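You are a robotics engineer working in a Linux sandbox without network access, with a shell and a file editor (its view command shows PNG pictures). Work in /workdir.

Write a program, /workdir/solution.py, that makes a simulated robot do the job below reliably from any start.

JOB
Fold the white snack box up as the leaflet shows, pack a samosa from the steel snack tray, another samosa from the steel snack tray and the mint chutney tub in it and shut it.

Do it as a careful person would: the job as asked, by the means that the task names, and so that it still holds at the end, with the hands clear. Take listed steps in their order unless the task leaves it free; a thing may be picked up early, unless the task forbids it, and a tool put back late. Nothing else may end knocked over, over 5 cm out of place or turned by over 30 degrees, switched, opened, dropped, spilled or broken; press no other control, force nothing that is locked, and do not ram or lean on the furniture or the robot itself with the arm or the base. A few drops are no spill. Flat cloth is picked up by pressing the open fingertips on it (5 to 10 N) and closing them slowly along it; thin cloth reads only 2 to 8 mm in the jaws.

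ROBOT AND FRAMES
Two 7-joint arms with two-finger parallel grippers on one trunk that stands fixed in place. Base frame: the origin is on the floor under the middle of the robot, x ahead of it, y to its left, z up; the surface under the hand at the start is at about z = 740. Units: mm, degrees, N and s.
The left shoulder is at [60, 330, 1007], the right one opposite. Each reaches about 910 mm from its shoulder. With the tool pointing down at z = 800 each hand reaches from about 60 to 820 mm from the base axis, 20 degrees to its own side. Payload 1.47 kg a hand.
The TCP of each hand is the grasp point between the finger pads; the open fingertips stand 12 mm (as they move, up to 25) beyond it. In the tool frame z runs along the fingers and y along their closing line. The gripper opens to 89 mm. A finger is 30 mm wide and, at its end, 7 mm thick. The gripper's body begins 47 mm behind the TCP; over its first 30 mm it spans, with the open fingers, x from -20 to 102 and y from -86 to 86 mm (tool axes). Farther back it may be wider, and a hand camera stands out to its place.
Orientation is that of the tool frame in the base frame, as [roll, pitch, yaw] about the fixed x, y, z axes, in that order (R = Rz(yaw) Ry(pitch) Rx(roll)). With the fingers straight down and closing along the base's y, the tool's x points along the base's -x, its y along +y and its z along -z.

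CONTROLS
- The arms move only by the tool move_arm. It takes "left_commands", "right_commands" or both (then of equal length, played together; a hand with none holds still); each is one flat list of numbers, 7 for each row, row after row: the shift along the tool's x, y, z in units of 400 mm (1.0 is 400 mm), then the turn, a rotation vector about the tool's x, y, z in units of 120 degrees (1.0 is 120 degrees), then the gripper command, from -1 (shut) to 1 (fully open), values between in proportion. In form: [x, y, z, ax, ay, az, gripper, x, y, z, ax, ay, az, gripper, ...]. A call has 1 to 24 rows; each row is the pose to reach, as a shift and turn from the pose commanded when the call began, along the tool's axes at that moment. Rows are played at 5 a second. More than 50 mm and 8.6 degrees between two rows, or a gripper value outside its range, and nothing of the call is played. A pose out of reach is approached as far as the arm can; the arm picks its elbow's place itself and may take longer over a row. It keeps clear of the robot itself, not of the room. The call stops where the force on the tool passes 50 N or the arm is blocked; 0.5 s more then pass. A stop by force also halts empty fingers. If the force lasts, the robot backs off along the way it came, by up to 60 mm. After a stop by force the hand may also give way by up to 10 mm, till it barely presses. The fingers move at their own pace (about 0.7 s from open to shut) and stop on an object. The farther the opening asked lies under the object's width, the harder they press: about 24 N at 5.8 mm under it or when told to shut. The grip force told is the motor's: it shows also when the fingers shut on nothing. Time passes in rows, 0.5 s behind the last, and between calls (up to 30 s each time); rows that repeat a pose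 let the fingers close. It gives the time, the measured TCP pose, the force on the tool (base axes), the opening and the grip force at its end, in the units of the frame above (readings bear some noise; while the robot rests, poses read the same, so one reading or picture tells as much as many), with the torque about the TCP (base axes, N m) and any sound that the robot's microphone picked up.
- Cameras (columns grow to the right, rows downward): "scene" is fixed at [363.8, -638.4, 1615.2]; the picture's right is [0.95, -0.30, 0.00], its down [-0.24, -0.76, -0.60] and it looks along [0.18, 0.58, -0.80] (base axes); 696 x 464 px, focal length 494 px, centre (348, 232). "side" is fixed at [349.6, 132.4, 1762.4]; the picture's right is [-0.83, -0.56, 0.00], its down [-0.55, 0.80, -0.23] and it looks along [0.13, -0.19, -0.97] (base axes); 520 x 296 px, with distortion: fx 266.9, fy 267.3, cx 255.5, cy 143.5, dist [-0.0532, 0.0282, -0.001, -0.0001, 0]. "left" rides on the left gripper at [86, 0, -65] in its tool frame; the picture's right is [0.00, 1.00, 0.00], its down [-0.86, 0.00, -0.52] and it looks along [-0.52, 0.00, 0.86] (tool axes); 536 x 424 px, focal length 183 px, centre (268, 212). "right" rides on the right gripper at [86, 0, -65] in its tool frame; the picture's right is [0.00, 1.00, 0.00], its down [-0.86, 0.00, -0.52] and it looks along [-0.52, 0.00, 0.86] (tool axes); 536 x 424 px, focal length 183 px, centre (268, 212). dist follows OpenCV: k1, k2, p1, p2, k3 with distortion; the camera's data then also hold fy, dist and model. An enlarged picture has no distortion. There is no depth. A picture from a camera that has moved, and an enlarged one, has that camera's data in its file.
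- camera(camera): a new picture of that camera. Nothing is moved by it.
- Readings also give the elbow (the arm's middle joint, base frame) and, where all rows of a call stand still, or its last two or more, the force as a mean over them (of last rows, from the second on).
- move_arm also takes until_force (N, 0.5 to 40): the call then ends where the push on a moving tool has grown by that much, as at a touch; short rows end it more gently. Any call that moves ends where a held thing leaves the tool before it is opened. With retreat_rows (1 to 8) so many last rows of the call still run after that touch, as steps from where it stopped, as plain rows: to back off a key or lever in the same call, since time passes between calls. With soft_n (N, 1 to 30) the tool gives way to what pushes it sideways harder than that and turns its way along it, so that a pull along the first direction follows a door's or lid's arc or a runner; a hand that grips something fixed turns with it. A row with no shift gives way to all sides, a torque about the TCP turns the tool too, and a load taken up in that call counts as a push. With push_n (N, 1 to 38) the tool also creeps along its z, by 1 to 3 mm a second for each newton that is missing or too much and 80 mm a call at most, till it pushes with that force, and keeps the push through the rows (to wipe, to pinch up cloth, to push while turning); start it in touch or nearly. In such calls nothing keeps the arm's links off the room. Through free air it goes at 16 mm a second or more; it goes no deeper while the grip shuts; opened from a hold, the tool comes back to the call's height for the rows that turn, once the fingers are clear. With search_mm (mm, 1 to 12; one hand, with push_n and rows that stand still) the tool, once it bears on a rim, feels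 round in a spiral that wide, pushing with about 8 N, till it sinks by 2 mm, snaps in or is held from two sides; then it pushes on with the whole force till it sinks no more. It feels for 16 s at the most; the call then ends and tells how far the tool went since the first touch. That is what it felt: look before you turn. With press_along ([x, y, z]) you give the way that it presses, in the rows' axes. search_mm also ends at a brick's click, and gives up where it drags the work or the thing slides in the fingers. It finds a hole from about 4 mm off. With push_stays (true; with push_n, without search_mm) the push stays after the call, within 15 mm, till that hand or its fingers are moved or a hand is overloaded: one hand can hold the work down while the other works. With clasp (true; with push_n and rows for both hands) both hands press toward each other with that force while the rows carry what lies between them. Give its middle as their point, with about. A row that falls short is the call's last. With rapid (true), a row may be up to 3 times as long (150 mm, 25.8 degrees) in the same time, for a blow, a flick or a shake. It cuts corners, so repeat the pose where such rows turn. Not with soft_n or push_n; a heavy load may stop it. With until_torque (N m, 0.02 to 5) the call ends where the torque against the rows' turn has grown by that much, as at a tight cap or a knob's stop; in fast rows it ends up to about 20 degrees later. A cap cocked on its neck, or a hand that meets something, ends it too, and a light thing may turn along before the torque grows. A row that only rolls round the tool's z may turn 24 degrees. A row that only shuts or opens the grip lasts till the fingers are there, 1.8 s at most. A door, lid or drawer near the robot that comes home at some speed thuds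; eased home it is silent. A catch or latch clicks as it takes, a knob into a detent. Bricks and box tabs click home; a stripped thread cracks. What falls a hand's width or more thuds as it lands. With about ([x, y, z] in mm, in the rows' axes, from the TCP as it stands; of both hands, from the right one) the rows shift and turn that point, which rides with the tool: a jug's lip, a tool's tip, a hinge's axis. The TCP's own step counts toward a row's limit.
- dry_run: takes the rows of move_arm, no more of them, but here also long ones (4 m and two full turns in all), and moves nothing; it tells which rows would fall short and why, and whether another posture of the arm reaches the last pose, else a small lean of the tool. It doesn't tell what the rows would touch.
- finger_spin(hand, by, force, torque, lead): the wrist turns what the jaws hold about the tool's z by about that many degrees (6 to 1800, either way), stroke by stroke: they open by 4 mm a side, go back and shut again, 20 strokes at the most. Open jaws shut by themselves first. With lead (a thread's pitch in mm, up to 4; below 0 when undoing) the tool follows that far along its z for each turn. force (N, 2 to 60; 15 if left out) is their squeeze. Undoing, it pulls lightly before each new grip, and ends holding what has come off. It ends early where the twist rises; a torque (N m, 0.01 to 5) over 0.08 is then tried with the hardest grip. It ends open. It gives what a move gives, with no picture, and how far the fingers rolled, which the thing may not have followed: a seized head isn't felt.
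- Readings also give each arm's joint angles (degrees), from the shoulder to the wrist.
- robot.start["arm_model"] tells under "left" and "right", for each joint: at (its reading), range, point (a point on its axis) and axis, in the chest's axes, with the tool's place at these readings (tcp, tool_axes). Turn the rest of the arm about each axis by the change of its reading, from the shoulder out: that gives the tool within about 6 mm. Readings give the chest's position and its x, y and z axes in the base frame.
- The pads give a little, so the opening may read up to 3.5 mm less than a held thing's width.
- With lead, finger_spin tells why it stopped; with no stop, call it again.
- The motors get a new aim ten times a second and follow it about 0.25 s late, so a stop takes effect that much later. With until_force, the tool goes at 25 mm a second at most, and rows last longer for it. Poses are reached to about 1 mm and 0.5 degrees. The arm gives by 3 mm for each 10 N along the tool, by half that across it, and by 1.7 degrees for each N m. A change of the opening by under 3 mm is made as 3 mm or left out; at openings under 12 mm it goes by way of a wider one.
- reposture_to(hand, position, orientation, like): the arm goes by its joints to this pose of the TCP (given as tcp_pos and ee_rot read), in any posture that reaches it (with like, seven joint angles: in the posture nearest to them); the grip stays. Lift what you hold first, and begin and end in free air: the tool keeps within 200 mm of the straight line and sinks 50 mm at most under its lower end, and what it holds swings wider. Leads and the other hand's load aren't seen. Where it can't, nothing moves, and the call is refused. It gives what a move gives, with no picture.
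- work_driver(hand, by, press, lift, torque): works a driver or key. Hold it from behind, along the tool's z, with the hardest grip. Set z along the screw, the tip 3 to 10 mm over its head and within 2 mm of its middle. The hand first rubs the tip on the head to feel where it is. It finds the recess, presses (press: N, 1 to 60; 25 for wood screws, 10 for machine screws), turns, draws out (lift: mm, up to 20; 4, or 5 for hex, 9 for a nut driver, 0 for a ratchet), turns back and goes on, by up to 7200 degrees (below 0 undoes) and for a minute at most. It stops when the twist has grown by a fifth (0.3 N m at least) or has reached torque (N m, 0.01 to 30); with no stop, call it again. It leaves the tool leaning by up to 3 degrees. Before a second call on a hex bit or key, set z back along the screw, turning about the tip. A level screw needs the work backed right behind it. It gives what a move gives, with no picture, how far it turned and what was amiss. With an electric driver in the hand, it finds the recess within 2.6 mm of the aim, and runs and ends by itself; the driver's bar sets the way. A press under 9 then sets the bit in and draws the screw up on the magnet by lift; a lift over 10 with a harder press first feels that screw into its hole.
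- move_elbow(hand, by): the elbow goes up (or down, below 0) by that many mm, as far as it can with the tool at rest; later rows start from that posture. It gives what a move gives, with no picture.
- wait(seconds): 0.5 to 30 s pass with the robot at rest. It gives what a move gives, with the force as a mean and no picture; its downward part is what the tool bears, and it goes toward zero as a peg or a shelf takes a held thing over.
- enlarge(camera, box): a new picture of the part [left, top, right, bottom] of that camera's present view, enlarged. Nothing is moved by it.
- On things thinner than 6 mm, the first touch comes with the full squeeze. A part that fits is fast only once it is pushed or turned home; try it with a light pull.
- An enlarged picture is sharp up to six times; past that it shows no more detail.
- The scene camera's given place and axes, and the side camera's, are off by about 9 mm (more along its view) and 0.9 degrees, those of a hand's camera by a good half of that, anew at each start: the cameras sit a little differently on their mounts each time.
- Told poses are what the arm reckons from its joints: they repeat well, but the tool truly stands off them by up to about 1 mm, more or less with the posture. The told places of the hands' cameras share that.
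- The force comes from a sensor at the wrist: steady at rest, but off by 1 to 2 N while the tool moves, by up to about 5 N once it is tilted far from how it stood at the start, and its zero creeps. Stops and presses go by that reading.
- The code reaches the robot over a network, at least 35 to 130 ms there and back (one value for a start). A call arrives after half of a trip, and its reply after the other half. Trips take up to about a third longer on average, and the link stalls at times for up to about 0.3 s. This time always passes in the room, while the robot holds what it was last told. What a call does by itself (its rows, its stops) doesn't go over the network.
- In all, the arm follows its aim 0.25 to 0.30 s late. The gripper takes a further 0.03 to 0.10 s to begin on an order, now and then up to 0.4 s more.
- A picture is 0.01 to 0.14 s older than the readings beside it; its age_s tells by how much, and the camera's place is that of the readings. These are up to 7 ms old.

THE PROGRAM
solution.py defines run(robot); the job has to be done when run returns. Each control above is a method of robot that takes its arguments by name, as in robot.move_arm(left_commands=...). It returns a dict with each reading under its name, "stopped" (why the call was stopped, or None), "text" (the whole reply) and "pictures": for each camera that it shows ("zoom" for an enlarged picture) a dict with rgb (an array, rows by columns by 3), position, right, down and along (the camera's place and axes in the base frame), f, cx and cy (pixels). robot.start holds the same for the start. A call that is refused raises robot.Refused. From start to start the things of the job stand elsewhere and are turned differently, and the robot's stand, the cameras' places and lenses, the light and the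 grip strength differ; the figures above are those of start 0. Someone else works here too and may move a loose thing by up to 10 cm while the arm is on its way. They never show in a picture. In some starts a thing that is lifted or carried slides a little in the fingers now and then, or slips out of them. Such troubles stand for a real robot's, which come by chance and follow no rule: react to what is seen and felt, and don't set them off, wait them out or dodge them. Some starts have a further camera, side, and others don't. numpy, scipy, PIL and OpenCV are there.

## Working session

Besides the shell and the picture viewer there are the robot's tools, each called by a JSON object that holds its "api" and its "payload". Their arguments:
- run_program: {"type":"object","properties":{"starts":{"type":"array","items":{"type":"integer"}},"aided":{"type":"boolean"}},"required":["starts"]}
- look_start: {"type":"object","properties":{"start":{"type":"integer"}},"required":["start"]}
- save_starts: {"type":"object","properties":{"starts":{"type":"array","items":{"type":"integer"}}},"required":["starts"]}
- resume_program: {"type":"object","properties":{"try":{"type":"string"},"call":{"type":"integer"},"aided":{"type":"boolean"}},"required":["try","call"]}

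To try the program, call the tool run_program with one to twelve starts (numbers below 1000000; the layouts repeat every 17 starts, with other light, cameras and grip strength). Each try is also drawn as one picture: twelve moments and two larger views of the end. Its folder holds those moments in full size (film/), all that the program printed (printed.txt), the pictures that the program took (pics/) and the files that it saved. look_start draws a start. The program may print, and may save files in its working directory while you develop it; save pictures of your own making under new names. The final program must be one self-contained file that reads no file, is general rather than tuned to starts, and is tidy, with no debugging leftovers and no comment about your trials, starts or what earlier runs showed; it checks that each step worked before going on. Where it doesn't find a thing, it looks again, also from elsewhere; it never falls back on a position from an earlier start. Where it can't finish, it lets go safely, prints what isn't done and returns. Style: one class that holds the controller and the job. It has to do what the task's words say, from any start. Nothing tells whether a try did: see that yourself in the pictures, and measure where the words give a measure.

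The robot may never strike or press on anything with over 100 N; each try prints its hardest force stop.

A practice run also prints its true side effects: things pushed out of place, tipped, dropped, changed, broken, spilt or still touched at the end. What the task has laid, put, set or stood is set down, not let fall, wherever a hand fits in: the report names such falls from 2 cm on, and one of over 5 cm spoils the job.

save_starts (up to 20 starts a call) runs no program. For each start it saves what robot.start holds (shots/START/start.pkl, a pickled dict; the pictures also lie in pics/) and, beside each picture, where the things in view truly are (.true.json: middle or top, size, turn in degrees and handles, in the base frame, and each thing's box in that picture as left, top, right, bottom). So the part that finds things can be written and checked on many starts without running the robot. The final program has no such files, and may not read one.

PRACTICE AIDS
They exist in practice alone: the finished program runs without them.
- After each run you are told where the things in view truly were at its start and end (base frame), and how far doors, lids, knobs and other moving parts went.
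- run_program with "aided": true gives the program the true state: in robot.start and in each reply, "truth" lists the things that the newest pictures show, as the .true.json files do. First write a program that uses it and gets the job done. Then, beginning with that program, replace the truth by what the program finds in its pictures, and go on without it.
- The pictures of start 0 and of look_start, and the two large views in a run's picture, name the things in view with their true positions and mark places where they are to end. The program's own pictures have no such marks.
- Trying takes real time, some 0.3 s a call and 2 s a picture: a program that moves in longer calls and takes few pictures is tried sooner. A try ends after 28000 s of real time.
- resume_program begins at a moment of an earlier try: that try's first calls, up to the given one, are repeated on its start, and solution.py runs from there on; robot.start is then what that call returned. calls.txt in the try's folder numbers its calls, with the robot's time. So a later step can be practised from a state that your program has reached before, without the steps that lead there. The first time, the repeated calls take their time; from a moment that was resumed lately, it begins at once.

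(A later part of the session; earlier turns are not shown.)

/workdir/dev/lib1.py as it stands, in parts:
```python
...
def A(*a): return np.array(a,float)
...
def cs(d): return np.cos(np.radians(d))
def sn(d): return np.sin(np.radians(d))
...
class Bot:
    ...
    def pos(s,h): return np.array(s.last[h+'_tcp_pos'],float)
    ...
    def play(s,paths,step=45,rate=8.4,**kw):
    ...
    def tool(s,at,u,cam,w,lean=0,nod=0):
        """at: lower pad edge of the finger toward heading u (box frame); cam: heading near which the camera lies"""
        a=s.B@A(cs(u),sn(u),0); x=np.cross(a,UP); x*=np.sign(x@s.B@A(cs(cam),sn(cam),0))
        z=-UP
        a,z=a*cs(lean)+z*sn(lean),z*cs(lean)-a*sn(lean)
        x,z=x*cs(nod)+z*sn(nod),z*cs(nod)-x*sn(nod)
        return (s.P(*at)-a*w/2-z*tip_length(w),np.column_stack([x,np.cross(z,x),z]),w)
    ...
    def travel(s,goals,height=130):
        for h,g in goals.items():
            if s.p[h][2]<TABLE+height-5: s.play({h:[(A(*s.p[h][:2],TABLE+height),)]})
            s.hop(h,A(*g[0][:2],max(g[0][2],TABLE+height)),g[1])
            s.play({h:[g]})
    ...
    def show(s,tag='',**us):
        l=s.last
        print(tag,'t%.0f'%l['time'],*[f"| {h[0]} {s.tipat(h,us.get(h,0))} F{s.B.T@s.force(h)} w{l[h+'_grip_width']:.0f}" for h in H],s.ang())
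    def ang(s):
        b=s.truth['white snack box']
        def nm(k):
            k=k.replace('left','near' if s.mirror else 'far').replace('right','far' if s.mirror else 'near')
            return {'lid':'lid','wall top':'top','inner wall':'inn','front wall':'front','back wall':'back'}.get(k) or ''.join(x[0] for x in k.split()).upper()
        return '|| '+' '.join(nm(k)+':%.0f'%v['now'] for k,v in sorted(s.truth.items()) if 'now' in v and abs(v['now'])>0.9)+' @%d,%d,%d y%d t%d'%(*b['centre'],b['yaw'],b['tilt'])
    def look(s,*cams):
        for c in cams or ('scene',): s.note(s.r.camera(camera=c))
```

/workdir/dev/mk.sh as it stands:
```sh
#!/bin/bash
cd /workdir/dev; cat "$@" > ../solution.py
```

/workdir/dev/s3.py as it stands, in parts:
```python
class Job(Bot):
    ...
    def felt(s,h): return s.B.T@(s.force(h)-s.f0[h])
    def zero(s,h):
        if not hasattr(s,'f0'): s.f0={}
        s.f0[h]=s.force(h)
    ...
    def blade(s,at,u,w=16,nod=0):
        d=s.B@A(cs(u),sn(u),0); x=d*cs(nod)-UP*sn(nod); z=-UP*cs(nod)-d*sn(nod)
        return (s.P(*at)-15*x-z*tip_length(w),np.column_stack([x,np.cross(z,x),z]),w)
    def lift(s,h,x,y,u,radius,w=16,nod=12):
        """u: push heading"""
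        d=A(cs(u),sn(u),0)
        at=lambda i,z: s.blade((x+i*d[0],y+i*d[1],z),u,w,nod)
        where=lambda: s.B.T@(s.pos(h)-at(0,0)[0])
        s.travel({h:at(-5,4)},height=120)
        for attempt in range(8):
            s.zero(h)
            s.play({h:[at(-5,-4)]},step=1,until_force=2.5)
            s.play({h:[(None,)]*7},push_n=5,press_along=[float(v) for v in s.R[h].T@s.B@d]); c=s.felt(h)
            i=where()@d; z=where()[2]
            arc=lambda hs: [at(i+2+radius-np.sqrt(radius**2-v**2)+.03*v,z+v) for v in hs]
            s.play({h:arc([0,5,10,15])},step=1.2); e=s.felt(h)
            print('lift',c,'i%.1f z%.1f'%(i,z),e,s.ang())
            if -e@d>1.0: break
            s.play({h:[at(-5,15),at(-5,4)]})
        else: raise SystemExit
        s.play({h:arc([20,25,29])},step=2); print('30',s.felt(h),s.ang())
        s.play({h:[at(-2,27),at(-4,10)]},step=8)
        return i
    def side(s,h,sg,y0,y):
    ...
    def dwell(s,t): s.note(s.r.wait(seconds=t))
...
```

{"api": "run_program", "payload": {"starts": [8], "aided": true}}

```text
start 8: the program ran to its end; ended at 160 s after 77 calls; force stops 0; side effects: snack box is still touched; picture: runs/036_start8/film.png
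truly, at the start (base frame, mm): white snack box middle [407.0, -139.0, 741.0], turned 172.0 degrees; samosa middle [629.0, 284.0, 754.0], turned -180.0 degrees; white snack box inside top [407.0, -140.0, 742.0], turned 172.0 degrees; samosa middle [623.0, 200.0, 754.0], turned -130.0 degrees; mint chutney tub middle [605.0, 114.0, 756.0], turned 172.0 degrees; white snack box left side middle [530.0, -155.0, 741.0], turned to 0.0 degrees (shut 90.0, open 0.0); white snack box left back ear middle [516.0, -261.0, 741.0], turned to 0.0 degrees (shut 90.0, open 0.0); white snack box left front ear middle [544.0, -50.0, 741.0], turned to -0.0 degrees (shut 90.0, open 0.0); white snack box back wall middle [393.0, -245.0, 741.0], turned to -0.0 degrees (shut 90.0, open 0.0); white snack box left lid wing middle [492.0, -368.0, 741.0], turned to 0.0 degrees (shut 90.0, open 0.0); snack box leaflet middle [807.0, -105.0, 873.0], turned -90.0 degrees; white snack box front wall middle [422.0, -32.0, 741.0], turned to -0.0 degrees (shut 90.0, open 0.0); white snack box lid middle [379.0, -348.0, 741.0], turned to 0.0 degrees (shut 90.0, open 0.0); white snack box wall top middle [426.0, -2.0, 741.0], turned to -0.0 degrees (shut 90.0, open 0.0); steel snack tray middle [617.0, 203.0, 746.0], turned 172.0 degrees; white snack box inner wall middle [430.0, 28.0, 741.0], turned to -0.0 degrees (shut 90.0, open 0.0)
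truly, at the end (base frame, mm): white snack box middle [408.0, -138.0, 741.0], turned 173.0 degrees; samosa middle [629.0, 284.0, 754.0], turned -180.0 degrees; white snack box inside top [408.0, -139.0, 742.0], turned 173.0 degrees; samosa middle [623.0, 200.0, 754.0], turned -130.0 degrees; mint chutney tub middle [605.0, 114.0, 756.0], turned 172.0 degrees; white snack box back wall middle [395.0, -245.0, 741.0], turned to 0.2 degrees (shut 90.0, open 0.0); white snack box left back ear middle [470.0, -223.0, 774.0], turned to 91.6 degrees (shut 90.0, open 0.0); white snack box right back ear middle [326.0, -205.0, 774.0], turned to 91.0 degrees (shut 90.0, open 0.0); white snack box left side middle [509.0, -151.0, 769.0], turned to 79.2 degrees (shut 90.0, open 0.0); white snack box right side middle [307.0, -125.0, 768.0], turned to 78.2 degrees (shut 90.0, open 0.0); white snack box left front ear middle [490.0, -71.0, 774.0], turned to 90.8 degrees (shut 90.0, open 0.0); white snack box right front ear middle [346.0, -52.0, 774.0], turned to 90.3 degrees (shut 90.0, open 0.0); white snack box inner wall middle [430.0, 29.0, 741.0], turned to -0.0 degrees (shut 90.0, open 0.0); white snack box front wall middle [422.0, -31.0, 741.0], turned to 0.0 degrees (shut 90.0, open 0.0); white snack box wall top middle [426.0, -1.0, 741.0], turned to -0.0 degrees (shut 90.0, open 0.0); white snack box lid middle [381.0, -348.0, 741.0], turned to -0.2 degrees (shut 90.0, open 0.0)
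truly, parts that move: white snack box left side turns from 90 (shut) to 0 (open) degrees: 0 at the start, 0 to 137.6 on the way, 79.2 at the end; white snack box left back ear turns from 90 (shut) to 0 (open) degrees: 0 at the start, -0.8 to 158.1 on the way, 91.6 at the end; white snack box left front ear turns from 90 (shut) to 0 (open) degrees: -0 at the start, -0.8 to 156.4 on the way, 90.8 at the end; white snack box back wall turns from 90 (shut) to 0 (open) degrees: -0 at the start, -0 to 0.2 on the way, 0.2 at the end; white snack box left lid wing turns from 90 (shut) to 0 (open) degrees: 0 at the start, 0 to 0 on the way, 0 at the end; white snack box front wall turns from 90 (shut) to 0 (open) degrees: -0 at the start, -0 to 0.1 on the way, 0 at the end; white snack box lid turns from 90 (shut) to 0 (open) degrees: 0 at the start, -0.2 to 0 on the way, -0.2 at the end; white snack box wall top turns from 90 (shut) to 0 (open) degrees: -0 at the start, -0 to -0 on the way, -0 at the end
hold t17 | l [ 26.9 -53.6   2.2] F[ 0.7 -1.  22.7] w58 | r [  0.5 210.2 110.4] F[ 0.  -0.2  0.3] w40 ||  @408,-140,741 y172 t0
lift [ 5.  -0.2  1.4] i0.5 z0.6 [ 6.  -0.9 -0.4] || NS:14 @409,-140,741 y173 t0
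30 [8.7 0.7 2.3] || NS:30 @409,-140,741 y173 t0
50 [3.7 1.  2.3] || NS:57 @411,-141,741 y173 t0
side top [1.7 0.3 0.2] || NS:134 @411,-141,741 y173 t0
side free || NS:78 @411,-141,741 y173 t0
lift [-5.  -0.3  0.1] i-0.2 z1.8 [-5.6  0.5 -0.4] || FS:17 NS:78 @411,-139,741 y173 t0
30 [-5.5  1.   1. ] || FS:34 NS:78 @411,-139,741 y173 t0
50 [-3.3 -0.1  2.4] || FS:59 NS:78 @410,-140,741 y173 t0
side top [-1.9  0.3  1.1] || FS:138 NS:78 @410,-140,741 y172 t0
side free || FS:80 NS:78 @410,-140,741 y172 t0
ear top [-0.9  0.7 -0.5] || FBE:158 FS:91 NS:78 @410,-140,741 y173 t0
ear free || FBE:92 FS:80 NS:78 @410,-140,741 y172 t0
ear top [-0.1 -0.1 -0.2] || FBE:92 FS:80 NBE:157 NS:89 @410,-140,741 y172 t0
ear free || FBE:92 FS:80 NBE:92 NS:78 @410,-140,741 y172 t0
hold t128 | l [  -6.  -228.4  109.7] F[ 0.4 -0.2 -0.1] w40 | r [28.  50.1  1.8] F[ 0.6  0.6 24.4] w59 || FBE:92 FS:80 NBE:91 NS:78 @408,-138,741 y173 t0
ear top [-0.5  0.2  0.2] || FBE:92 FFE:156 FS:89 NBE:91 NS:78 @408,-138,741 y173 t0
ear free || FBE:92 FFE:92 FS:79 NBE:91 NS:78 @408,-138,741 y173 t0
ear top [ 0.1  0.  -0.4] || FBE:92 FFE:91 FS:79 NBE:91 NFE:157 NS:88 @408,-138,741 y173 t0
ear free || FBE:92 FFE:91 FS:79 NBE:91 NFE:91 NS:78 @408,-138,741 y173 t0
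end t160 | l [   0.7 -230.4  110. ] F[ 0.2 -0.1 -0.1] w41 | r [28.2 50.   1.7] F[ 0.9  0.6 24.4] w59 || FBE:92 FFE:91 FS:79 NBE:91 NFE:90 NS:78 @408,-138,741 y173 t0
```

```bash
cd /workdir/dev; cat > e13.py <<'E'
def run(robot):
    b=Job(robot); F,K=b.F,b.K
    b.play({K:[(None,)]*4},push_n=24,push_stays=True); b.look(F,'scene'); b.show('go')
    h=F
    i=b.lift(h,0,-193.5,90,56); b.look(F); b.show('lifted')
    at=lambda y,z: b.blade((0,y,z),90)
    b.play({h:[at(-196,2)]},step=8)
    for a in range(15,61,15):
        b.play({h:[at(-138+i-.5-56*cs(a),56*sn(a)-12)]},step=3); print(a,b.felt(h),b.ang())
    for y,z in ((-155,42),(-145,48),(-135,54),(-125,60),(-115,64),(-100,68),(-85,68),(-70,68)):
        b.play({h:[at(y,z)]},step=5); print(y,z,b.felt(h),b.ang())
    b.look(K,'scene')
E
sh mk.sh lib1.py s3.py e13.py; tail -3 ../runs/036_start8/calls.txt
```

```text
75 160.1 s move_arm
76 160.1 s camera
77 160.2 s camera
```

{"api": "resume_program", "payload": {"try": "036_start8", "call": 77, "aided": true}}

```text
start 8: the program ran to its end; ended at 193 s after 21 calls; force stops 0; side effects: snack box is still touched; picture: runs/037_start8/film.png
truly, at the start (base frame, mm): white snack box middle [407.0, -139.0, 741.0], turned 172.0 degrees; samosa middle [629.0, 284.0, 754.0], turned -180.0 degrees; white snack box inside top [407.0, -140.0, 742.0], turned 172.0 degrees; samosa middle [623.0, 200.0, 754.0], turned -130.0 degrees; mint chutney tub middle [605.0, 114.0, 756.0], turned 172.0 degrees; white snack box left side middle [530.0, -155.0, 741.0], turned to 0.0 degrees (shut 90.0, open 0.0); white snack box left back ear middle [516.0, -261.0, 741.0], turned to 0.0 degrees (shut 90.0, open 0.0); white snack box left front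 ear middle [544.0, -50.0, 741.0], turned to -0.0 degrees (shut 90.0, open 0.0); white snack box back wall middle [393.0, -245.0, 741.0], turned to -0.0 degrees (shut 90.0, open 0.0); white snack box left lid wing middle [492.0, -368.0, 741.0], turned to 0.0 degrees (shut 90.0, open 0.0); snack box leaflet middle [807.0, -105.0, 873.0], turned -90.0 degrees; white snack box front wall middle [422.0, -32.0, 741.0], turned to -0.0 degrees (shut 90.0, open 0.0); white snack box lid middle [379.0, -348.0, 741.0], turned to 0.0 degrees (shut 90.0, open 0.0); white snack box wall top middle [426.0, -2.0, 741.0], turned to -0.0 degrees (shut 90.0, open 0.0); steel snack tray middle [617.0, 203.0, 746.0], turned 172.0 degrees; white snack box inner wall middle [430.0, 28.0, 741.0], turned to -0.0 degrees (shut 90.0, open 0.0)
truly, at the end (base frame, mm): white snack box middle [408.0, -140.0, 741.0], turned 172.0 degrees; samosa middle [629.0, 284.0, 754.0], turned -180.0 degrees; white snack box inside top [408.0, -141.0, 742.0], turned 172.0 degrees; samosa middle [623.0, 200.0, 754.0], turned -130.0 degrees; mint chutney tub middle [605.0, 114.0, 756.0], turned 172.0 degrees; white snack box back wall middle [394.0, -246.0, 741.0], turned to 0.2 degrees (shut 90.0, open 0.0); white snack box left back ear middle [470.0, -225.0, 773.0], turned to 91.1 degrees (shut 90.0, open 0.0); white snack box right back ear middle [326.0, -206.0, 774.0], turned to 91.3 degrees (shut 90.0, open 0.0); white snack box wall top middle [427.0, -3.0, 741.0], turned to -0.4 degrees (shut 90.0, open 0.0); white snack box front wall middle [423.0, -33.0, 741.0], turned to -0.0 degrees (shut 90.0, open 0.0); white snack box inner wall middle [431.0, 27.0, 741.0], turned to 0.4 degrees (shut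 90.0, open 0.0); white snack box left front ear middle [490.0, -73.0, 773.0], turned to 90.8 degrees (shut 90.0, open 0.0); white snack box right front ear middle [346.0, -54.0, 774.0], turned to 91.0 degrees (shut 90.0, open 0.0); white snack box left side middle [508.0, -153.0, 769.0], turned to 80.1 degrees (shut 90.0, open 0.0); white snack box right side middle [307.0, -126.0, 768.0], turned to 77.9 degrees (shut 90.0, open 0.0); white snack box lid middle [381.0, -349.0, 741.0], turned to -0.2 degrees (shut 90.0, open 0.0)
truly, parts that move: white snack box left side turns from 90 (shut) to 0 (open) degrees: 0 at the start, 0 to 138 on the way, 80.1 at the end; white snack box left back ear turns from 90 (shut) to 0 (open) degrees: 0 at the start, -1.4 to 157.7 on the way, 91.1 at the end; white snack box left front ear turns from 90 (shut) to 0 (open) degrees: -0 at the start, -1.4 to 156.2 on the way, 90.8 at the end; white snack box back wall turns from 90 (shut) to 0 (open) degrees: -0 at the start, -0 to 0.2 on the way, 0.2 at the end; white snack box left lid wing turns from 90 (shut) to 0 (open) degrees: 0 at the start, 0 to 0 on the way, 0 at the end; white snack box front wall turns from 90 (shut) to 0 (open) degrees: -0 at the start, -0.1 to 0.2 on the way, -0 at the end; white snack box lid turns from 90 (shut) to 0 (open) degrees: 0 at the start, -0.2 to 0 on the way, -0.2 at the end; white snack box wall top turns from 90 (shut) to 0 (open) degrees: -0 at the start, -0.4 to 14.7 on the way, -0.4 at the end
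go t162 | l [   4.5 -231.1  110.3] F[ 0.3 -0.2 -0.2] w41 | r [29.6 49.7  1.4] F[ 2.1 -0.7 24.9] w62 || FBE:91 FFE:91 FS:80 NBE:91 NFE:91 NS:78 @408,-139,741 y172 t0
lift [-0.5 -5.2  1.6] i-1.1 z0.6 [ 0.6 -7.8  0.9] || inn:7 FBE:91 FFE:91 FS:80 NBE:91 NFE:91 NS:78 top:7 @408,-140,741 y172 t0
30 [ 0.6 -9.2  2.7] || inn:16 FBE:91 FFE:91 FS:80 NBE:91 NFE:91 NS:78 top:15 @408,-140,741 y172 t0
lifted t180 | l [   8.4 -208.5   12.9] F[0.  0.5 0.6] w16 | r [29.5 50.3  1.3] F[ 1.4  2.6 25.3] w62 || inn:1 FBE:91 FFE:91 FS:80 NBE:91 NFE:91 NS:78 @408,-140,741 y172 t0
15 [ 0.2 -0.8 -0.3] || FBE:91 FFE:91 FS:80 NBE:91 NFE:91 NS:78 @408,-140,741 y172 t0
30 [ 0.2 -0.4 -0.9] || FBE:91 FFE:91 FS:80 NBE:91 NFE:91 NS:78 @408,-140,741 y172 t0
45 [ 0.3 -0.6 -0.7] || FBE:91 FFE:91 FS:80 NBE:91 NFE:91 NS:78 @408,-140,741 y172 t0
60 [ 0.3 -0.7 -1.1] || FBE:91 FFE:91 FS:80 NBE:91 NFE:91 NS:78 @408,-140,741 y172 t0
-155 42 [ 0.3 -0.6 -0.9] || FBE:91 FFE:91 FS:80 NBE:91 NFE:91 NS:78 @408,-140,741 y172 t0
-145 48 [ 0.4 -0.4 -0.7] || FBE:91 FFE:91 FS:80 NBE:91 NFE:91 NS:78 @408,-140,741 y172 t0
-135 54 [ 0.1 -0.6 -1. ] || FBE:91 FFE:91 FS:80 NBE:91 NFE:91 NS:78 @408,-140,741 y172 t0
-125 60 [ 0.1 -0.6 -0.9] || FBE:91 FFE:91 FS:80 NBE:91 NFE:91 NS:78 @408,-140,741 y172 t0
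SHORT left 4.2 mm 0.4 deg [32.7, 17.0, 10.9, 120.0, -4.3, 43.3, -52.1] []
```

```bash
cd /workdir/dev; python - <<'E'
s=open('s3.py').read()
s=s.replace("def lift(s,h,x,y,u,radius,w=16,nod=12):","def lift(s,h,x,y,u,radius,w=16,nod=12,top=32):")
s=s.replace("""            arc=lambda hs: [at(i+2+radius-np.sqrt(radius**2-v**2)+.03*v,z+v) for v in hs]
            s.play({h:arc([0,5,10,15])},step=1.2); e=s.felt(h)""","""            arc=lambda angles: [at(i+radius-(radius-2)*cs(a),z+(radius-2*a/45)*sn(a)) for a in angles]
            s.play({h:arc([0,5,10,15])},step=1.2); e=s.felt(h)""")
s=s.replace("""        s.play({h:arc([20,25,29])},step=2); print('30',s.felt(h),s.ang())
        s.play({h:[at(-2,27),at(-4,10)]},step=8)
""","""        for a in range(30,top+1,15):
            s.play({h:arc([a-10,a-5,a])},step=2); print(a,s.felt(h),s.ang())
        s.play({h:[at(i+radius*(1-cs(a))-10,radius*sn(a)),at(-4,radius*sn(a)-5),at(-4,10)]},step=8)
""")
open('s3.py','w').write(s)
E
sed -i 's/e>4+0.6/e>6+0.6/' lib1.py
cat > e13.py <<'E'
def run(robot):
    b=Job(robot); F,K=b.F,b.K
    b.play({K:[(None,)]*4},push_n=24,push_stays=True); b.look(F,'scene'); b.show('go')
    h=F
    i=b.lift(h,0,-193.5,90,56,top=60); b.look(F); b.show('lifted')
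    at=lambda y,z: b.blade((0,y,z),90)
    b.play({h:[at(-196,8)]},step=8)
    for a in range(30,61,15):
        b.play({h:[at(-138+i-.5-56*cs(a),56*sn(a)-15)]},step=3); print(a,b.felt(h),b.ang())
    for y,z in ((-155,42),(-145,48),(-135,54),(-125,60),(-115,64),(-100,68),(-85,68),(-70,68)):
        b.play({h:[at(y,z)]},step=5); print(y,z,b.felt(h),b.ang(),b.pos(h)-b.p[h])
    b.look(K,'scene')
E
sh mk.sh lib1.py s3.py e13.py
```

```text
(no output)
```

{"api": "resume_program", "payload": {"try": "036_start8", "call": 77, "aided": true}}

```text
start 8: the program ran to its end; ended at 201 s after 27 calls; force stops 0; side effects: snack box is still touched; snack box inner is still touched; picture: runs/038_start8/film.png
truly, at the start (base frame, mm): white snack box middle [407.0, -139.0, 741.0], turned 172.0 degrees; samosa middle [629.0, 284.0, 754.0], turned -180.0 degrees; white snack box inside top [407.0, -140.0, 742.0], turned 172.0 degrees; samosa middle [623.0, 200.0, 754.0], turned -130.0 degrees; mint chutney tub middle [605.0, 114.0, 756.0], turned 172.0 degrees; white snack box left side middle [530.0, -155.0, 741.0], turned to 0.0 degrees (shut 90.0, open 0.0); white snack box left back ear middle [516.0, -261.0, 741.0], turned to 0.0 degrees (shut 90.0, open 0.0); white snack box left front ear middle [544.0, -50.0, 741.0], turned to -0.0 degrees (shut 90.0, open 0.0); white snack box back wall middle [393.0, -245.0, 741.0], turned to -0.0 degrees (shut 90.0, open 0.0); white snack box left lid wing middle [492.0, -368.0, 741.0], turned to 0.0 degrees (shut 90.0, open 0.0); snack box leaflet middle [807.0, -105.0, 873.0], turned -90.0 degrees; white snack box front wall middle [422.0, -32.0, 741.0], turned to -0.0 degrees (shut 90.0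, open 0.0); white snack box lid middle [379.0, -348.0, 741.0], turned to 0.0 degrees (shut 90.0, open 0.0); white snack box wall top middle [426.0, -2.0, 741.0], turned to -0.0 degrees (shut 90.0, open 0.0); steel snack tray middle [617.0, 203.0, 746.0], turned 172.0 degrees; white snack box inner wall middle [430.0, 28.0, 741.0], turned to -0.0 degrees (shut 90.0, open 0.0)
truly, at the end (base frame, mm): white snack box middle [409.0, -140.0, 741.0], turned 172.0 degrees; samosa middle [629.0, 284.0, 754.0], turned -180.0 degrees; white snack box inside top [408.0, -141.0, 742.0], turned 172.0 degrees; samosa middle [623.0, 200.0, 754.0], turned -130.0 degrees; mint chutney tub middle [605.0, 114.0, 756.0], turned 172.0 degrees; white snack box inner wall middle [420.0, -56.0, 804.0], turned to 86.4 degrees (shut 90.0, open 0.0); white snack box wall top middle [423.0, -31.0, 791.0], turned to 13.3 degrees (shut 90.0, open 0.0); white snack box back wall middle [394.0, -247.0, 741.0], turned to 0.2 degrees (shut 90.0, open 0.0); white snack box front wall middle [421.0, -47.0, 765.0], turned to 58.7 degrees (shut 90.0, open 0.0); white snack box left back ear middle [470.0, -225.0, 773.0], turned to 91.1 degrees (shut 90.0, open 0.0); white snack box right back ear middle [326.0, -206.0, 774.0], turned to 91.3 degrees (shut 90.0, open 0.0); white snack box left front ear middle [490.0, -73.0, 773.0], turned to 90.8 degrees (shut 90.0, open 0.0); white snack box right front ear middle [346.0, -54.0, 774.0], turned to 91.0 degrees (shut 90.0, open 0.0); white snack box left side middle [508.0, -153.0, 769.0], turned to 80.0 degrees (shut 90.0, open 0.0); white snack box right side middle [308.0, -126.0, 768.0], turned to 77.9 degrees (shut 90.0, open 0.0); white snack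 box lid middle [380.0, -350.0, 741.0], turned to -0.2 degrees (shut 90.0, open 0.0)
truly, parts that move: white snack box left side turns from 90 (shut) to 0 (open) degrees: 0 at the start, 0 to 80.1 on the way, 80 at the end; white snack box left back ear turns from 90 (shut) to 0 (open) degrees: 0 at the start, 0 to 91.2 on the way, 91.1 at the end; white snack box left front ear turns from 90 (shut) to 0 (open) degrees: -0 at the start, -0 to 90.8 on the way, 90.8 at the end; white snack box back wall turns from 90 (shut) to 0 (open) degrees: -0 at the start, -0 to 0.2 on the way, 0.2 at the end; white snack box left lid wing turns from 90 (shut) to 0 (open) degrees: 0 at the start, 0 to 0 on the way, 0 at the end; white snack box front wall turns from 90 (shut) to 0 (open) degrees: -0 at the start, -0.1 to 58.7 on the way, 58.7 at the end; white snack box lid turns from 90 (shut) to 0 (open) degrees: 0 at the start, -0.2 to 0 on the way, -0.2 at the end; white snack box wall top turns from 90 (shut) to 0 (open) degrees: -0 at the start, -0 to 15 on the way, 13.3 at the end
go t162 | l [   4.5 -231.1  110.3] F[ 0.3 -0.2 -0.2] w41 | r [29.6 49.7  1.4] F[ 2.1 -0.7 24.9] w62 || FBE:91 FFE:91 FS:80 NBE:91 NFE:91 NS:78 @408,-139,741 y172 t0
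lift [ 1.4 -5.7  2.8] i-1.2 z0.7 [-0.2 -7.3  1. ] || inn:7 FBE:91 FFE:91 FS:80 NBE:91 NFE:91 NS:78 top:7 @408,-140,741 y172 t0
30 [ 0.6 -7.9  2.2] || inn:14 FBE:91 FFE:91 FS:80 NBE:91 NFE:91 NS:78 top:14 @408,-140,741 y172 t0
45 [ 2.1 -8.5  5.8] || inn:30 FBE:91 FFE:91 FS:80 NBE:91 NFE:91 NS:78 top:15 @408,-140,741 y172 t0
60 [ 0.7 -4.2  5.3] || inn:51 FBE:91 FFE:91 FS:80 NBE:91 NFE:91 NS:78 top:14 @408,-140,741 y172 t0
lifted t185 | l [   8.4 -208.7   12.3] F[0.1 0.5 0.5] w16 | r [29.5 50.1  1.1] F[ 1.1  2.7 25.4] w62 || inn:22 FBE:91 FFE:91 FS:80 NBE:91 NFE:91 NS:78 top:2 @408,-140,741 y172 t0
30 [ 0.9 -6.   2. ] || inn:26 FBE:91 FFE:91 FS:80 NBE:91 NFE:91 NS:78 top:3 @408,-140,741 y172 t0
45 [-0.2 -4.6  2.3] || inn:38 FBE:91 FFE:91 FS:80 NBE:91 NFE:91 NS:78 top:8 @408,-140,741 y172 t0
60 [-1.3 -2.6  0.5] || inn:50 FBE:91 FFE:91 FS:80 NBE:91 NFE:91 NS:78 top:14 @408,-140,741 y172 t0
-155 42 [-0.3 -2.1  0.4] || front:4 inn:59 FBE:91 FFE:91 FS:80 NBE:91 NFE:91 NS:78 top:14 @408,-140,741 y172 t0 [-0.9 -3.6  0.3]
-145 48 [-0.1 -1.5  0. ] || front:8 inn:65 FBE:91 FFE:91 FS:80 NBE:91 NFE:91 NS:78 top:14 @408,-140,741 y172 t0 [-1.  -3.7  0.3]
-135 54 [-1.4 -2.3 -0.3] || front:15 inn:70 FBE:91 FFE:91 FS:80 NBE:91 NFE:91 NS:78 top:14 @408,-140,741 y172 t0 [-0.8 -3.1  0.7]
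-125 60 [ 0.1 -2.4  0. ] || front:23 inn:74 FBE:91 FFE:91 FS:80 NBE:91 NFE:91 NS:78 top:14 @408,-140,741 y172 t0 [-0.7 -3.   0.2]
-115 64 [-1.  -2.   0.2] || front:30 inn:77 FBE:91 FFE:91 FS:80 NBE:91 NFE:91 NS:78 top:14 @408,-140,741 y172 t0 [-0.8 -3.1  0.6]
-100 68 [-0.2 -1.9  0.5] || front:42 inn:82 FBE:91 FFE:91 FS:80 NBE:91 NFE:91 NS:78 top:14 @408,-140,741 y172 t0 [-0.7 -3.1  0.2]
-85 68 [-0.3 -1.7  0.5] || front:54 inn:85 FBE:91 FFE:91 FS:80 NBE:91 NFE:91 NS:78 top:14 @408,-140,741 y172 t0 [-0.8 -3.9  0.7]
-70 68 [ 0.9 -7.3  1.6] || front:59 inn:86 FBE:91 FFE:91 FS:80 NBE:91 NFE:91 NS:78 top:13 @409,-140,741 y172 t0 [0.6 5.3 0.1]
```

```bash
cd /workdir/dev; cat > e13.py <<'E'
def run(robot):
    b=Job(robot); F,K=b.F,b.K
    b.play({K:[(None,)]*4},push_n=24,push_stays=True); b.look(F,'scene'); b.show('go')
    h=F
    i=b.lift(h,0,-193.5,90,56,top=60); b.look(F); b.show('lifted')
    at=lambda y,z: b.blade((0,y,z),90)
    b.play({h:[at(-196,8)]},step=8)
    b.play({h:[at(-138+i-.5-56*cs(a),56*sn(a)-15) for a in range(30,61,10)]},step=3); print('60',b.felt(h),b.ang())
    for a in (35,45,55,65,75):
        b.play({h:[at(-79.6-86*cs(a),86*sn(a))]},step=5); print(a,b.felt(h),b.ang())
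    b.dwell(3)
    b.play({h:[at(-150,80),at(-200,70)]},step=10); b.show('free'); b.look('scene',F)
E
sh mk.sh lib1.py s3.py e13.py
```

```text
(no output)
```

{"api": "resume_program", "payload": {"try": "036_start8", "call": 77, "aided": true}}

```text
start 8: the program ran to its end; ended at 203 s after 24 calls; force stops 0; side effects: snack box is still touched; picture: runs/039_start8/film.png
truly, at the start (base frame, mm): white snack box middle [407.0, -139.0, 741.0], turned 172.0 degrees; samosa middle [629.0, 284.0, 754.0], turned -180.0 degrees; white snack box inside top [407.0, -140.0, 742.0], turned 172.0 degrees; samosa middle [623.0, 200.0, 754.0], turned -130.0 degrees; mint chutney tub middle [605.0, 114.0, 756.0], turned 172.0 degrees; white snack box left side middle [530.0, -155.0, 741.0], turned to 0.0 degrees (shut 90.0, open 0.0); white snack box left back ear middle [516.0, -261.0, 741.0], turned to 0.0 degrees (shut 90.0, open 0.0); white snack box left front ear middle [544.0, -50.0, 741.0], turned to -0.0 degrees (shut 90.0, open 0.0); white snack box back wall middle [393.0, -245.0, 741.0], turned to -0.0 degrees (shut 90.0, open 0.0); white snack box left lid wing middle [492.0, -368.0, 741.0], turned to 0.0 degrees (shut 90.0, open 0.0); snack box leaflet middle [807.0, -105.0, 873.0], turned -90.0 degrees; white snack box front wall middle [422.0, -32.0, 741.0], turned to -0.0 degrees (shut 90.0, open 0.0); white snack box lid middle [379.0, -348.0, 741.0], turned to 0.0 degrees (shut 90.0, open 0.0); white snack box wall top middle [426.0, -2.0, 741.0], turned to -0.0 degrees (shut 90.0, open 0.0); steel snack tray middle [617.0, 203.0, 746.0], turned 172.0 degrees; white snack box inner wall middle [430.0, 28.0, 741.0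], turned to -0.0 degrees (shut 90.0, open 0.0)
truly, at the end (base frame, mm): white snack box middle [408.0, -140.0, 741.0], turned 172.0 degrees; samosa middle [629.0, 284.0, 754.0], turned -180.0 degrees; white snack box inside top [408.0, -141.0, 742.0], turned 172.0 degrees; samosa middle [623.0, 200.0, 754.0], turned -130.0 degrees; mint chutney tub middle [605.0, 114.0, 756.0], turned 172.0 degrees; white snack box back wall middle [394.0, -247.0, 741.0], turned to 0.2 degrees (shut 90.0, open 0.0); white snack box inner wall middle [428.0, 8.0, 791.0], turned to 29.7 degrees (shut 90.0, open 0.0); white snack box left back ear middle [470.0, -225.0, 773.0], turned to 91.1 degrees (shut 90.0, open 0.0); white snack box right back ear middle [326.0, -206.0, 774.0], turned to 91.3 degrees (shut 90.0, open 0.0); white snack box wall top middle [426.0, -9.0, 767.0], turned to 1.3 degrees (shut 90.0, open 0.0); white snack box left side middle [508.0, -153.0, 769.0], turned to 80.0 degrees (shut 90.0, open 0.0); white snack box right side middle [308.0, -126.0, 768.0], turned to 77.9 degrees (shut 90.0, open 0.0); white snack box front wall middle [422.0, -36.0, 753.0], turned to 25.8 degrees (shut 90.0, open 0.0); white snack box left front ear middle [490.0, -73.0, 773.0], turned to 90.8 degrees (shut 90.0, open 0.0); white snack box right front ear middle [346.0, -54.0, 774.0], turned to 91.0 degrees (shut 90.0, open 0.0); white snack box lid middle [380.0, -350.0, 741.0], turned to -0.2 degrees (shut 90.0, open 0.0)
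truly, parts that move: white snack box left side turns from 90 (shut) to 0 (open) degrees: 0 at the start, 0 to 80.1 on the way, 80 at the end; white snack box left back ear turns from 90 (shut) to 0 (open) degrees: 0 at the start, 0 to 91.2 on the way, 91.1 at the end; white snack box left front ear turns from 90 (shut) to 0 (open) degrees: -0 at the start, -0 to 90.8 on the way, 90.8 at the end; white snack box back wall turns from 90 (shut) to 0 (open) degrees: -0 at the start, -0 to 0.2 on the way, 0.2 at the end; white snack box left lid wing turns from 90 (shut) to 0 (open) degrees: 0 at the start, 0 to 0 on the way, 0 at the end; white snack box front wall turns from 90 (shut) to 0 (open) degrees: -0 at the start, -0.1 to 52.3 on the way, 25.8 at the end; white snack box lid turns from 90 (shut) to 0 (open) degrees: 0 at the start, -0.2 to 0 on the way, -0.2 at the end; white snack box wall top turns from 90 (shut) to 0 (open) degrees: -0 at the start, -0 to 14.8 on the way, 1.3 at the end
go t162 | l [   4.5 -231.1  110.3] F[ 0.3 -0.3 -0.1] w41 | r [29.7 49.7  1.4] F[ 2.1 -0.9 24.9] w62 || FBE:91 FFE:91 FS:80 NBE:91 NFE:91 NS:78 @408,-139,741 y172 t0
lift [ 1.4 -6.1  2.1] i-1.0 z0.8 [ 0.5 -7.9  0.7] || inn:7 FBE:91 FFE:91 FS:80 NBE:91 NFE:91 NS:78 top:7 @408,-140,741 y172 t0
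30 [ 0.5 -8.1  1.9] || inn:14 FBE:91 FFE:91 FS:80 NBE:91 NFE:91 NS:78 top:14 @408,-140,741 y172 t0
45 [ 2.5 -8.6  5.5] || inn:30 FBE:91 FFE:91 FS:80 NBE:91 NFE:91 NS:78 top:15 @408,-140,741 y172 t0
60 [ 1.4 -4.8  5.5] || inn:53 FBE:91 FFE:91 FS:80 NBE:91 NFE:91 NS:78 top:12 @408,-140,741 y172 t0
lifted t185 | l [   8.6 -208.6   12.3] F[0.  0.6 0.6] w16 | r [29.1 50.3  1.4] F[ 1.2  2.7 25.3] w62 || inn:23 FBE:91 FFE:91 FS:80 NBE:91 NFE:91 NS:78 @408,-140,741 y172 t0
60 [-0.7 -2.8  0.4] || inn:52 FBE:91 FFE:91 FS:80 NBE:91 NFE:91 NS:78 top:11 @408,-140,741 y172 t0
35 [ 0.1 -2.1 -0.5] || front:10 inn:59 FBE:91 FFE:91 FS:80 NBE:91 NFE:91 NS:78 top:12 @408,-140,741 y172 t0
45 [-0.7 -2.2 -0.8] || front:21 inn:57 FBE:91 FFE:91 FS:80 NBE:91 NFE:91 NS:78 top:12 @408,-140,741 y172 t0
55 [-0.6 -2.  -0.8] || front:31 inn:57 FBE:91 FFE:91 FS:80 NBE:91 NFE:91 NS:78 top:11 @408,-140,741 y172 t0
65 [-0.6 -1.9 -0.1] || front:42 inn:56 FBE:91 FFE:91 FS:80 NBE:91 NFE:91 NS:78 top:11 @408,-140,741 y172 t0
75 [ 0.1 -1.8  0.2] || front:52 inn:56 FBE:91 FFE:91 FS:80 NBE:91 NFE:91 NS:78 top:11 @408,-140,741 y172 t0
free t203 | l [   8.9 -211.5   69.4] F[ 0.2  0.2 -0.2] w16 | r [29.1 50.3  1.4] F[ 1.4  2.6 25.2] w62 || front:26 inn:30 FBE:91 FFE:91 FS:80 NBE:91 NFE:91 NS:78 top:1 @408,-140,741 y172 t0
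```

```bash
cd /workdir/dev; tail -2 ../runs/039_start8/calls.txt; cat > e14.py <<'E'
def run(robot):
    b=Job(robot); F,K=b.F,b.K
    b.play({K:[(None,)]*4},push_n=24,push_stays=True); b.look(F,'scene'); b.show('go')
    h=F
    def at(y,z,w,lean=-15): return b.tool((0,y,z),90,180,w,lean)
    b.travel({h:at(-182,55,30)},height=100); b.zero(h)
    for a in (35,55,75,95,112):
        b.play({h:[at(-83-82*cs(a-10),82*sn(a-10),np.interp(a,[35,112],[30,75])),at(-83-82*cs(a),82*sn(a),np.interp(a,[35,112],[30,75]))]},step=5); print(a,b.felt(h),b.ang())
    for t,yo,lean in ((10,-105,-15),(-10,-92,-15),(-25,-82,-15),(-40,-81,-12),(-55,-81,-8),(-70,-81,-4),(-80,-81,0)):
        y,z=-74+35*cs(t),58+35*sn(t)
        b.play({h:[at(y,z,(y-yo)/cs(lean),lean)]},step=3); print(t,b.felt(h),b.last[h+'_grip_force'],b.ang())
    b.play({h:[at(-77,23,0,0)]*3},step=3); print('pinch',b.felt(h),b.last[h+'_grip_force'],b.last[h+'_grip_width'],b.ang())
    b.play({h:[at(-62,23,30,0)]*2+[at(-62,80,30,0)]},step=10); b.show('free'); b.look('scene',F,K)
E
sh mk.sh lib1.py s3.py e14.py
```

```text
100 203.0 s camera
101 203.1 s camera
```

{"api": "resume_program", "payload": {"try": "039_start8", "call": 101, "aided": true}}

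```text
start 8: the program ran to its end; ended at 231 s after 17 calls; force stops 0; side effects: snack box is still touched; snack box inner is still touched; picture: runs/040_start8/film.png
truly, at the start (base frame, mm): white snack box middle [407.0, -139.0, 741.0], turned 172.0 degrees; samosa middle [629.0, 284.0, 754.0], turned -180.0 degrees; white snack box inside top [407.0, -140.0, 742.0], turned 172.0 degrees; samosa middle [623.0, 200.0, 754.0], turned -130.0 degrees; mint chutney tub middle [605.0, 114.0, 756.0], turned 172.0 degrees; white snack box left side middle [530.0, -155.0, 741.0], turned to 0.0 degrees (shut 90.0, open 0.0); white snack box left back ear middle [516.0, -261.0, 741.0], turned to 0.0 degrees (shut 90.0, open 0.0); white snack box left front ear middle [544.0, -50.0, 741.0], turned to -0.0 degrees (shut 90.0, open 0.0); white snack box back wall middle [393.0, -245.0, 741.0], turned to -0.0 degrees (shut 90.0, open 0.0); white snack box left lid wing middle [492.0, -368.0, 741.0], turned to 0.0 degrees (shut 90.0, open 0.0); snack box leaflet middle [807.0, -105.0, 873.0], turned -90.0 degrees; white snack box front wall middle [422.0, -32.0, 741.0], turned to -0.0 degrees (shut 90.0, open 0.0); white snack box lid middle [379.0, -348.0, 741.0], turned to 0.0 degrees (shut 90.0, open 0.0); white snack box wall top middle [426.0, -2.0, 741.0], turned to -0.0 degrees (shut 90.0, open 0.0); steel snack tray middle [617.0, 203.0, 746.0], turned 172.0 degrees; white snack box inner wall middle [430.0, 28.0, 741.0], turned to -0.0 degrees (shut 90.0, open 0.0)
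truly, at the end (base frame, mm): white snack box middle [409.0, -140.0, 741.0], turned 172.0 degrees; samosa middle [629.0, 284.0, 754.0], turned -180.0 degrees; white snack box inside top [409.0, -141.0, 742.0], turned 172.0 degrees; samosa middle [623.0, 200.0, 754.0], turned -130.0 degrees; mint chutney tub middle [605.0, 114.0, 756.0], turned 172.0 degrees; white snack box wall top middle [418.0, -76.0, 797.0], turned to 13.7 degrees (shut 90.0, open 0.0); white snack box inner wall middle [414.0, -105.0, 801.0], turned to 59.2 degrees (shut 90.0, open 0.0); white snack box front wall middle [419.0, -68.0, 768.0], turned to 104.5 degrees (shut 90.0, open 0.0); white snack box back wall middle [395.0, -247.0, 741.0], turned to 0.3 degrees (shut 90.0, open 0.0); white snack box right back ear middle [327.0, -206.0, 774.0], turned to 91.3 degrees (shut 90.0, open 0.0); white snack box left back ear middle [472.0, -226.0, 774.0], turned to 91.1 degrees (shut 90.0, open 0.0); white snack box right front ear middle [333.0, -76.0, 772.0], turned to 143.8 degrees (shut 90.0, open 0.0); white snack box left front ear middle [500.0, -98.0, 772.0], turned to 143.8 degrees (shut 90.0, open 0.0); white snack box right side middle [309.0, -126.0, 768.0], turned to 78.1 degrees (shut 90.0, open 0.0); white snack box left side middle [510.0, -153.0, 768.0], turned to 78.1 degrees (shut 90.0, open 0.0); white snack box lid middle [381.0, -350.0, 741.0], turned to -0.3 degrees (shut 90.0, open 0.0)
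truly, parts that move: white snack box left side turns from 90 (shut) to 0 (open) degrees: 0 at the start, 0 to 80.1 on the way, 78.1 at the end; white snack box left back ear turns from 90 (shut) to 0 (open) degrees: 0 at the start, 0 to 91.2 on the way, 91.1 at the end; white snack box left front ear turns from 90 (shut) to 0 (open) degrees: -0 at the start, -0 to 143.8 on the way, 143.8 at the end; white snack box back wall turns from 90 (shut) to 0 (open) degrees: -0 at the start, -0 to 0.3 on the way, 0.3 at the end; white snack box left lid wing turns from 90 (shut) to 0 (open) degrees: 0 at the start, 0 to 0 on the way, 0 at the end; white snack box front wall turns from 90 (shut) to 0 (open) degrees: -0 at the start, -0.1 to 104.5 on the way, 104.5 at the end; white snack box lid turns from 90 (shut) to 0 (open) degrees: 0 at the start, -0.3 to 0 on the way, -0.3 at the end; white snack box wall top turns from 90 (shut) to 0 (open) degrees: -0 at the start, -0 to 14.8 on the way, 13.7 at the end
go t204 | l [   8.9 -212.5   69.6] F[0.2 0.  0. ] w16 | r [33.4 49.3  0.3] F[ 4.2  2.3 28.2] w67 || front:26 inn:30 FBE:91 FFE:91 FS:80 NBE:91 NFE:91 NS:78 top:1 @409,-140,741 y172 t0
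35 [ 0.3 -0.3 -0.4] || front:34 inn:36 FBE:91 FFE:91 FS:80 NBE:91 NFE:91 NS:78 top:4 @409,-140,741 y172 t0
55 [-0.1 -1.2  0.4] || front:50 inn:37 FBE:91 FFE:91 FS:80 NBE:91 NFE:91 NS:78 top:4 @409,-140,741 y172 t0
75 [ 0.5 -0.9  0. ] || front:65 inn:41 FBE:91 FFE:91 FS:80 NBE:91 NFE:91 NS:78 top:5 @409,-140,741 y172 t0
95 [ 0.3 -1.1  0.2] || front:83 inn:42 FBE:91 FFE:91 FS:80 NBE:91 NFE:91 NS:78 top:6 @409,-140,741 y172 t0
112 [-0.5 -1.5  0.7] || front:94 inn:49 FBE:91 FFE:111 FS:80 NBE:91 NFE:108 NS:78 top:9 @409,-140,741 y172 t0
10 [ 0.4 -1.1  3. ] 1.2 || front:103 inn:55 FBE:91 FFE:132 FS:74 NBE:91 NFE:132 NS:74 top:11 @409,-140,741 y172 t0
-10 [ 3.8  1.8 15.3] 6.0 || front:104 inn:55 FBE:91 FFE:134 FS:75 NBE:91 NFE:134 NS:75 top:12 @409,-140,741 y172 t0
-25 [ 6.5  5.2 23.6] 9.5 || front:104 inn:57 FBE:91 FFE:137 FS:76 NBE:91 NFE:137 NS:76 top:12 @409,-140,741 y172 t0
-40 [11.7  3.6 35.2] 11.8 || front:104 inn:58 FBE:91 FFE:138 FS:76 NBE:91 NFE:138 NS:76 top:12 @409,-140,741 y172 t0
SHORT left 32.6 mm 4.3 deg [44.4, 21.1, 2.6, 117.7, 14.6, 34.1, 25.8] []
```

```bash
cd /workdir/dev; sed -n 78,95p ../runs/039_start8/calls.txt; cat > e14.py <<'E'
def run(robot):
    b=Job(robot); F,K=b.F,b.K
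    b.play({K:[(None,)]*4},push_n=24,push_stays=True); b.look(F,'scene'); b.show('go')
    h=F
    def at(y,z,w,lean=-15): return b.tool((0,y,z),90,180,w,lean)
    e=lambda a: A(-cs(a),sn(a))
    def pose(a,k,r=40):
        top=np.interp(k,[0,30,90,165],[0,13,14,90])
        root=A(-79.6,1)+56.2*e(a)+4.7*e(a+top); t=a+k
        if t<=75: y,z=root+53*e(t)-A(7,13)
        else: y,z=root+r*e(t)+e(t-90)-A(6,1.5)*np.interp(t,[185,200],[1,0])
        lean=np.interp(t,[210,260],[-15,0])
        yo=-79.6-56.2*cs(a)-np.interp(t,[170,205],[18,1.5])
        w=np.interp(t,[60,120],[14,60]) if t<120 else max(0,(y-yo)/cs(lean))
        return at(y,z,w,lean)
    b.travel({h:at(-203,9,14)},height=100); b.zero(h)
    prev=A(0,23); b.play({h:[pose(*prev)]},step=3); print('touch',b.felt(h),b.ang())
    for q in ((0,50),(0,75),(15,88),(45,88),(70,88),(85,95),(90,110),(90,125),(90,140),(90,155),(90,170)):
        b.play({h:[pose(*(prev+(q-prev)*f)) for f in (.25,.5,.75,1)]},step=4); prev=A(*q); print(q,b.felt(h),b.last[h+'_grip_force'],b.ang())
        if np.linalg.norm(b.felt(h))>15: b.look(K); return
    b.play({h:[at(-77,18,0,0)]*3},step=3); print('pinch',b.felt(h),b.last[h+'_grip_force'],b.last[h+'_grip_width'],b.ang())
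    b.play({h:[at(-62,18,30,0)]*2+[at(-62,80,30,0)]},step=10); b.show('free'); b.look('scene',F,K)
E
sh mk.sh lib1.py s3.py e14.py
```

```text
78 162.4 s move_arm
79 162.5 s camera
80 162.6 s camera
81 166.7 s reposture_to
82 167.7 s move_arm
83 169.3 s move_arm
84 171.4 s move_arm
85 175.2 s move_arm
86 177.6 s move_arm
87 180.0 s move_arm
88 182.4 s move_arm
89 185.1 s move_arm
90 185.2 s camera
91 186.2 s move_arm
92 190.0 s move_arm
93 191.6 s move_arm
94 192.9 s move_arm
95 194.1 s move_arm
```

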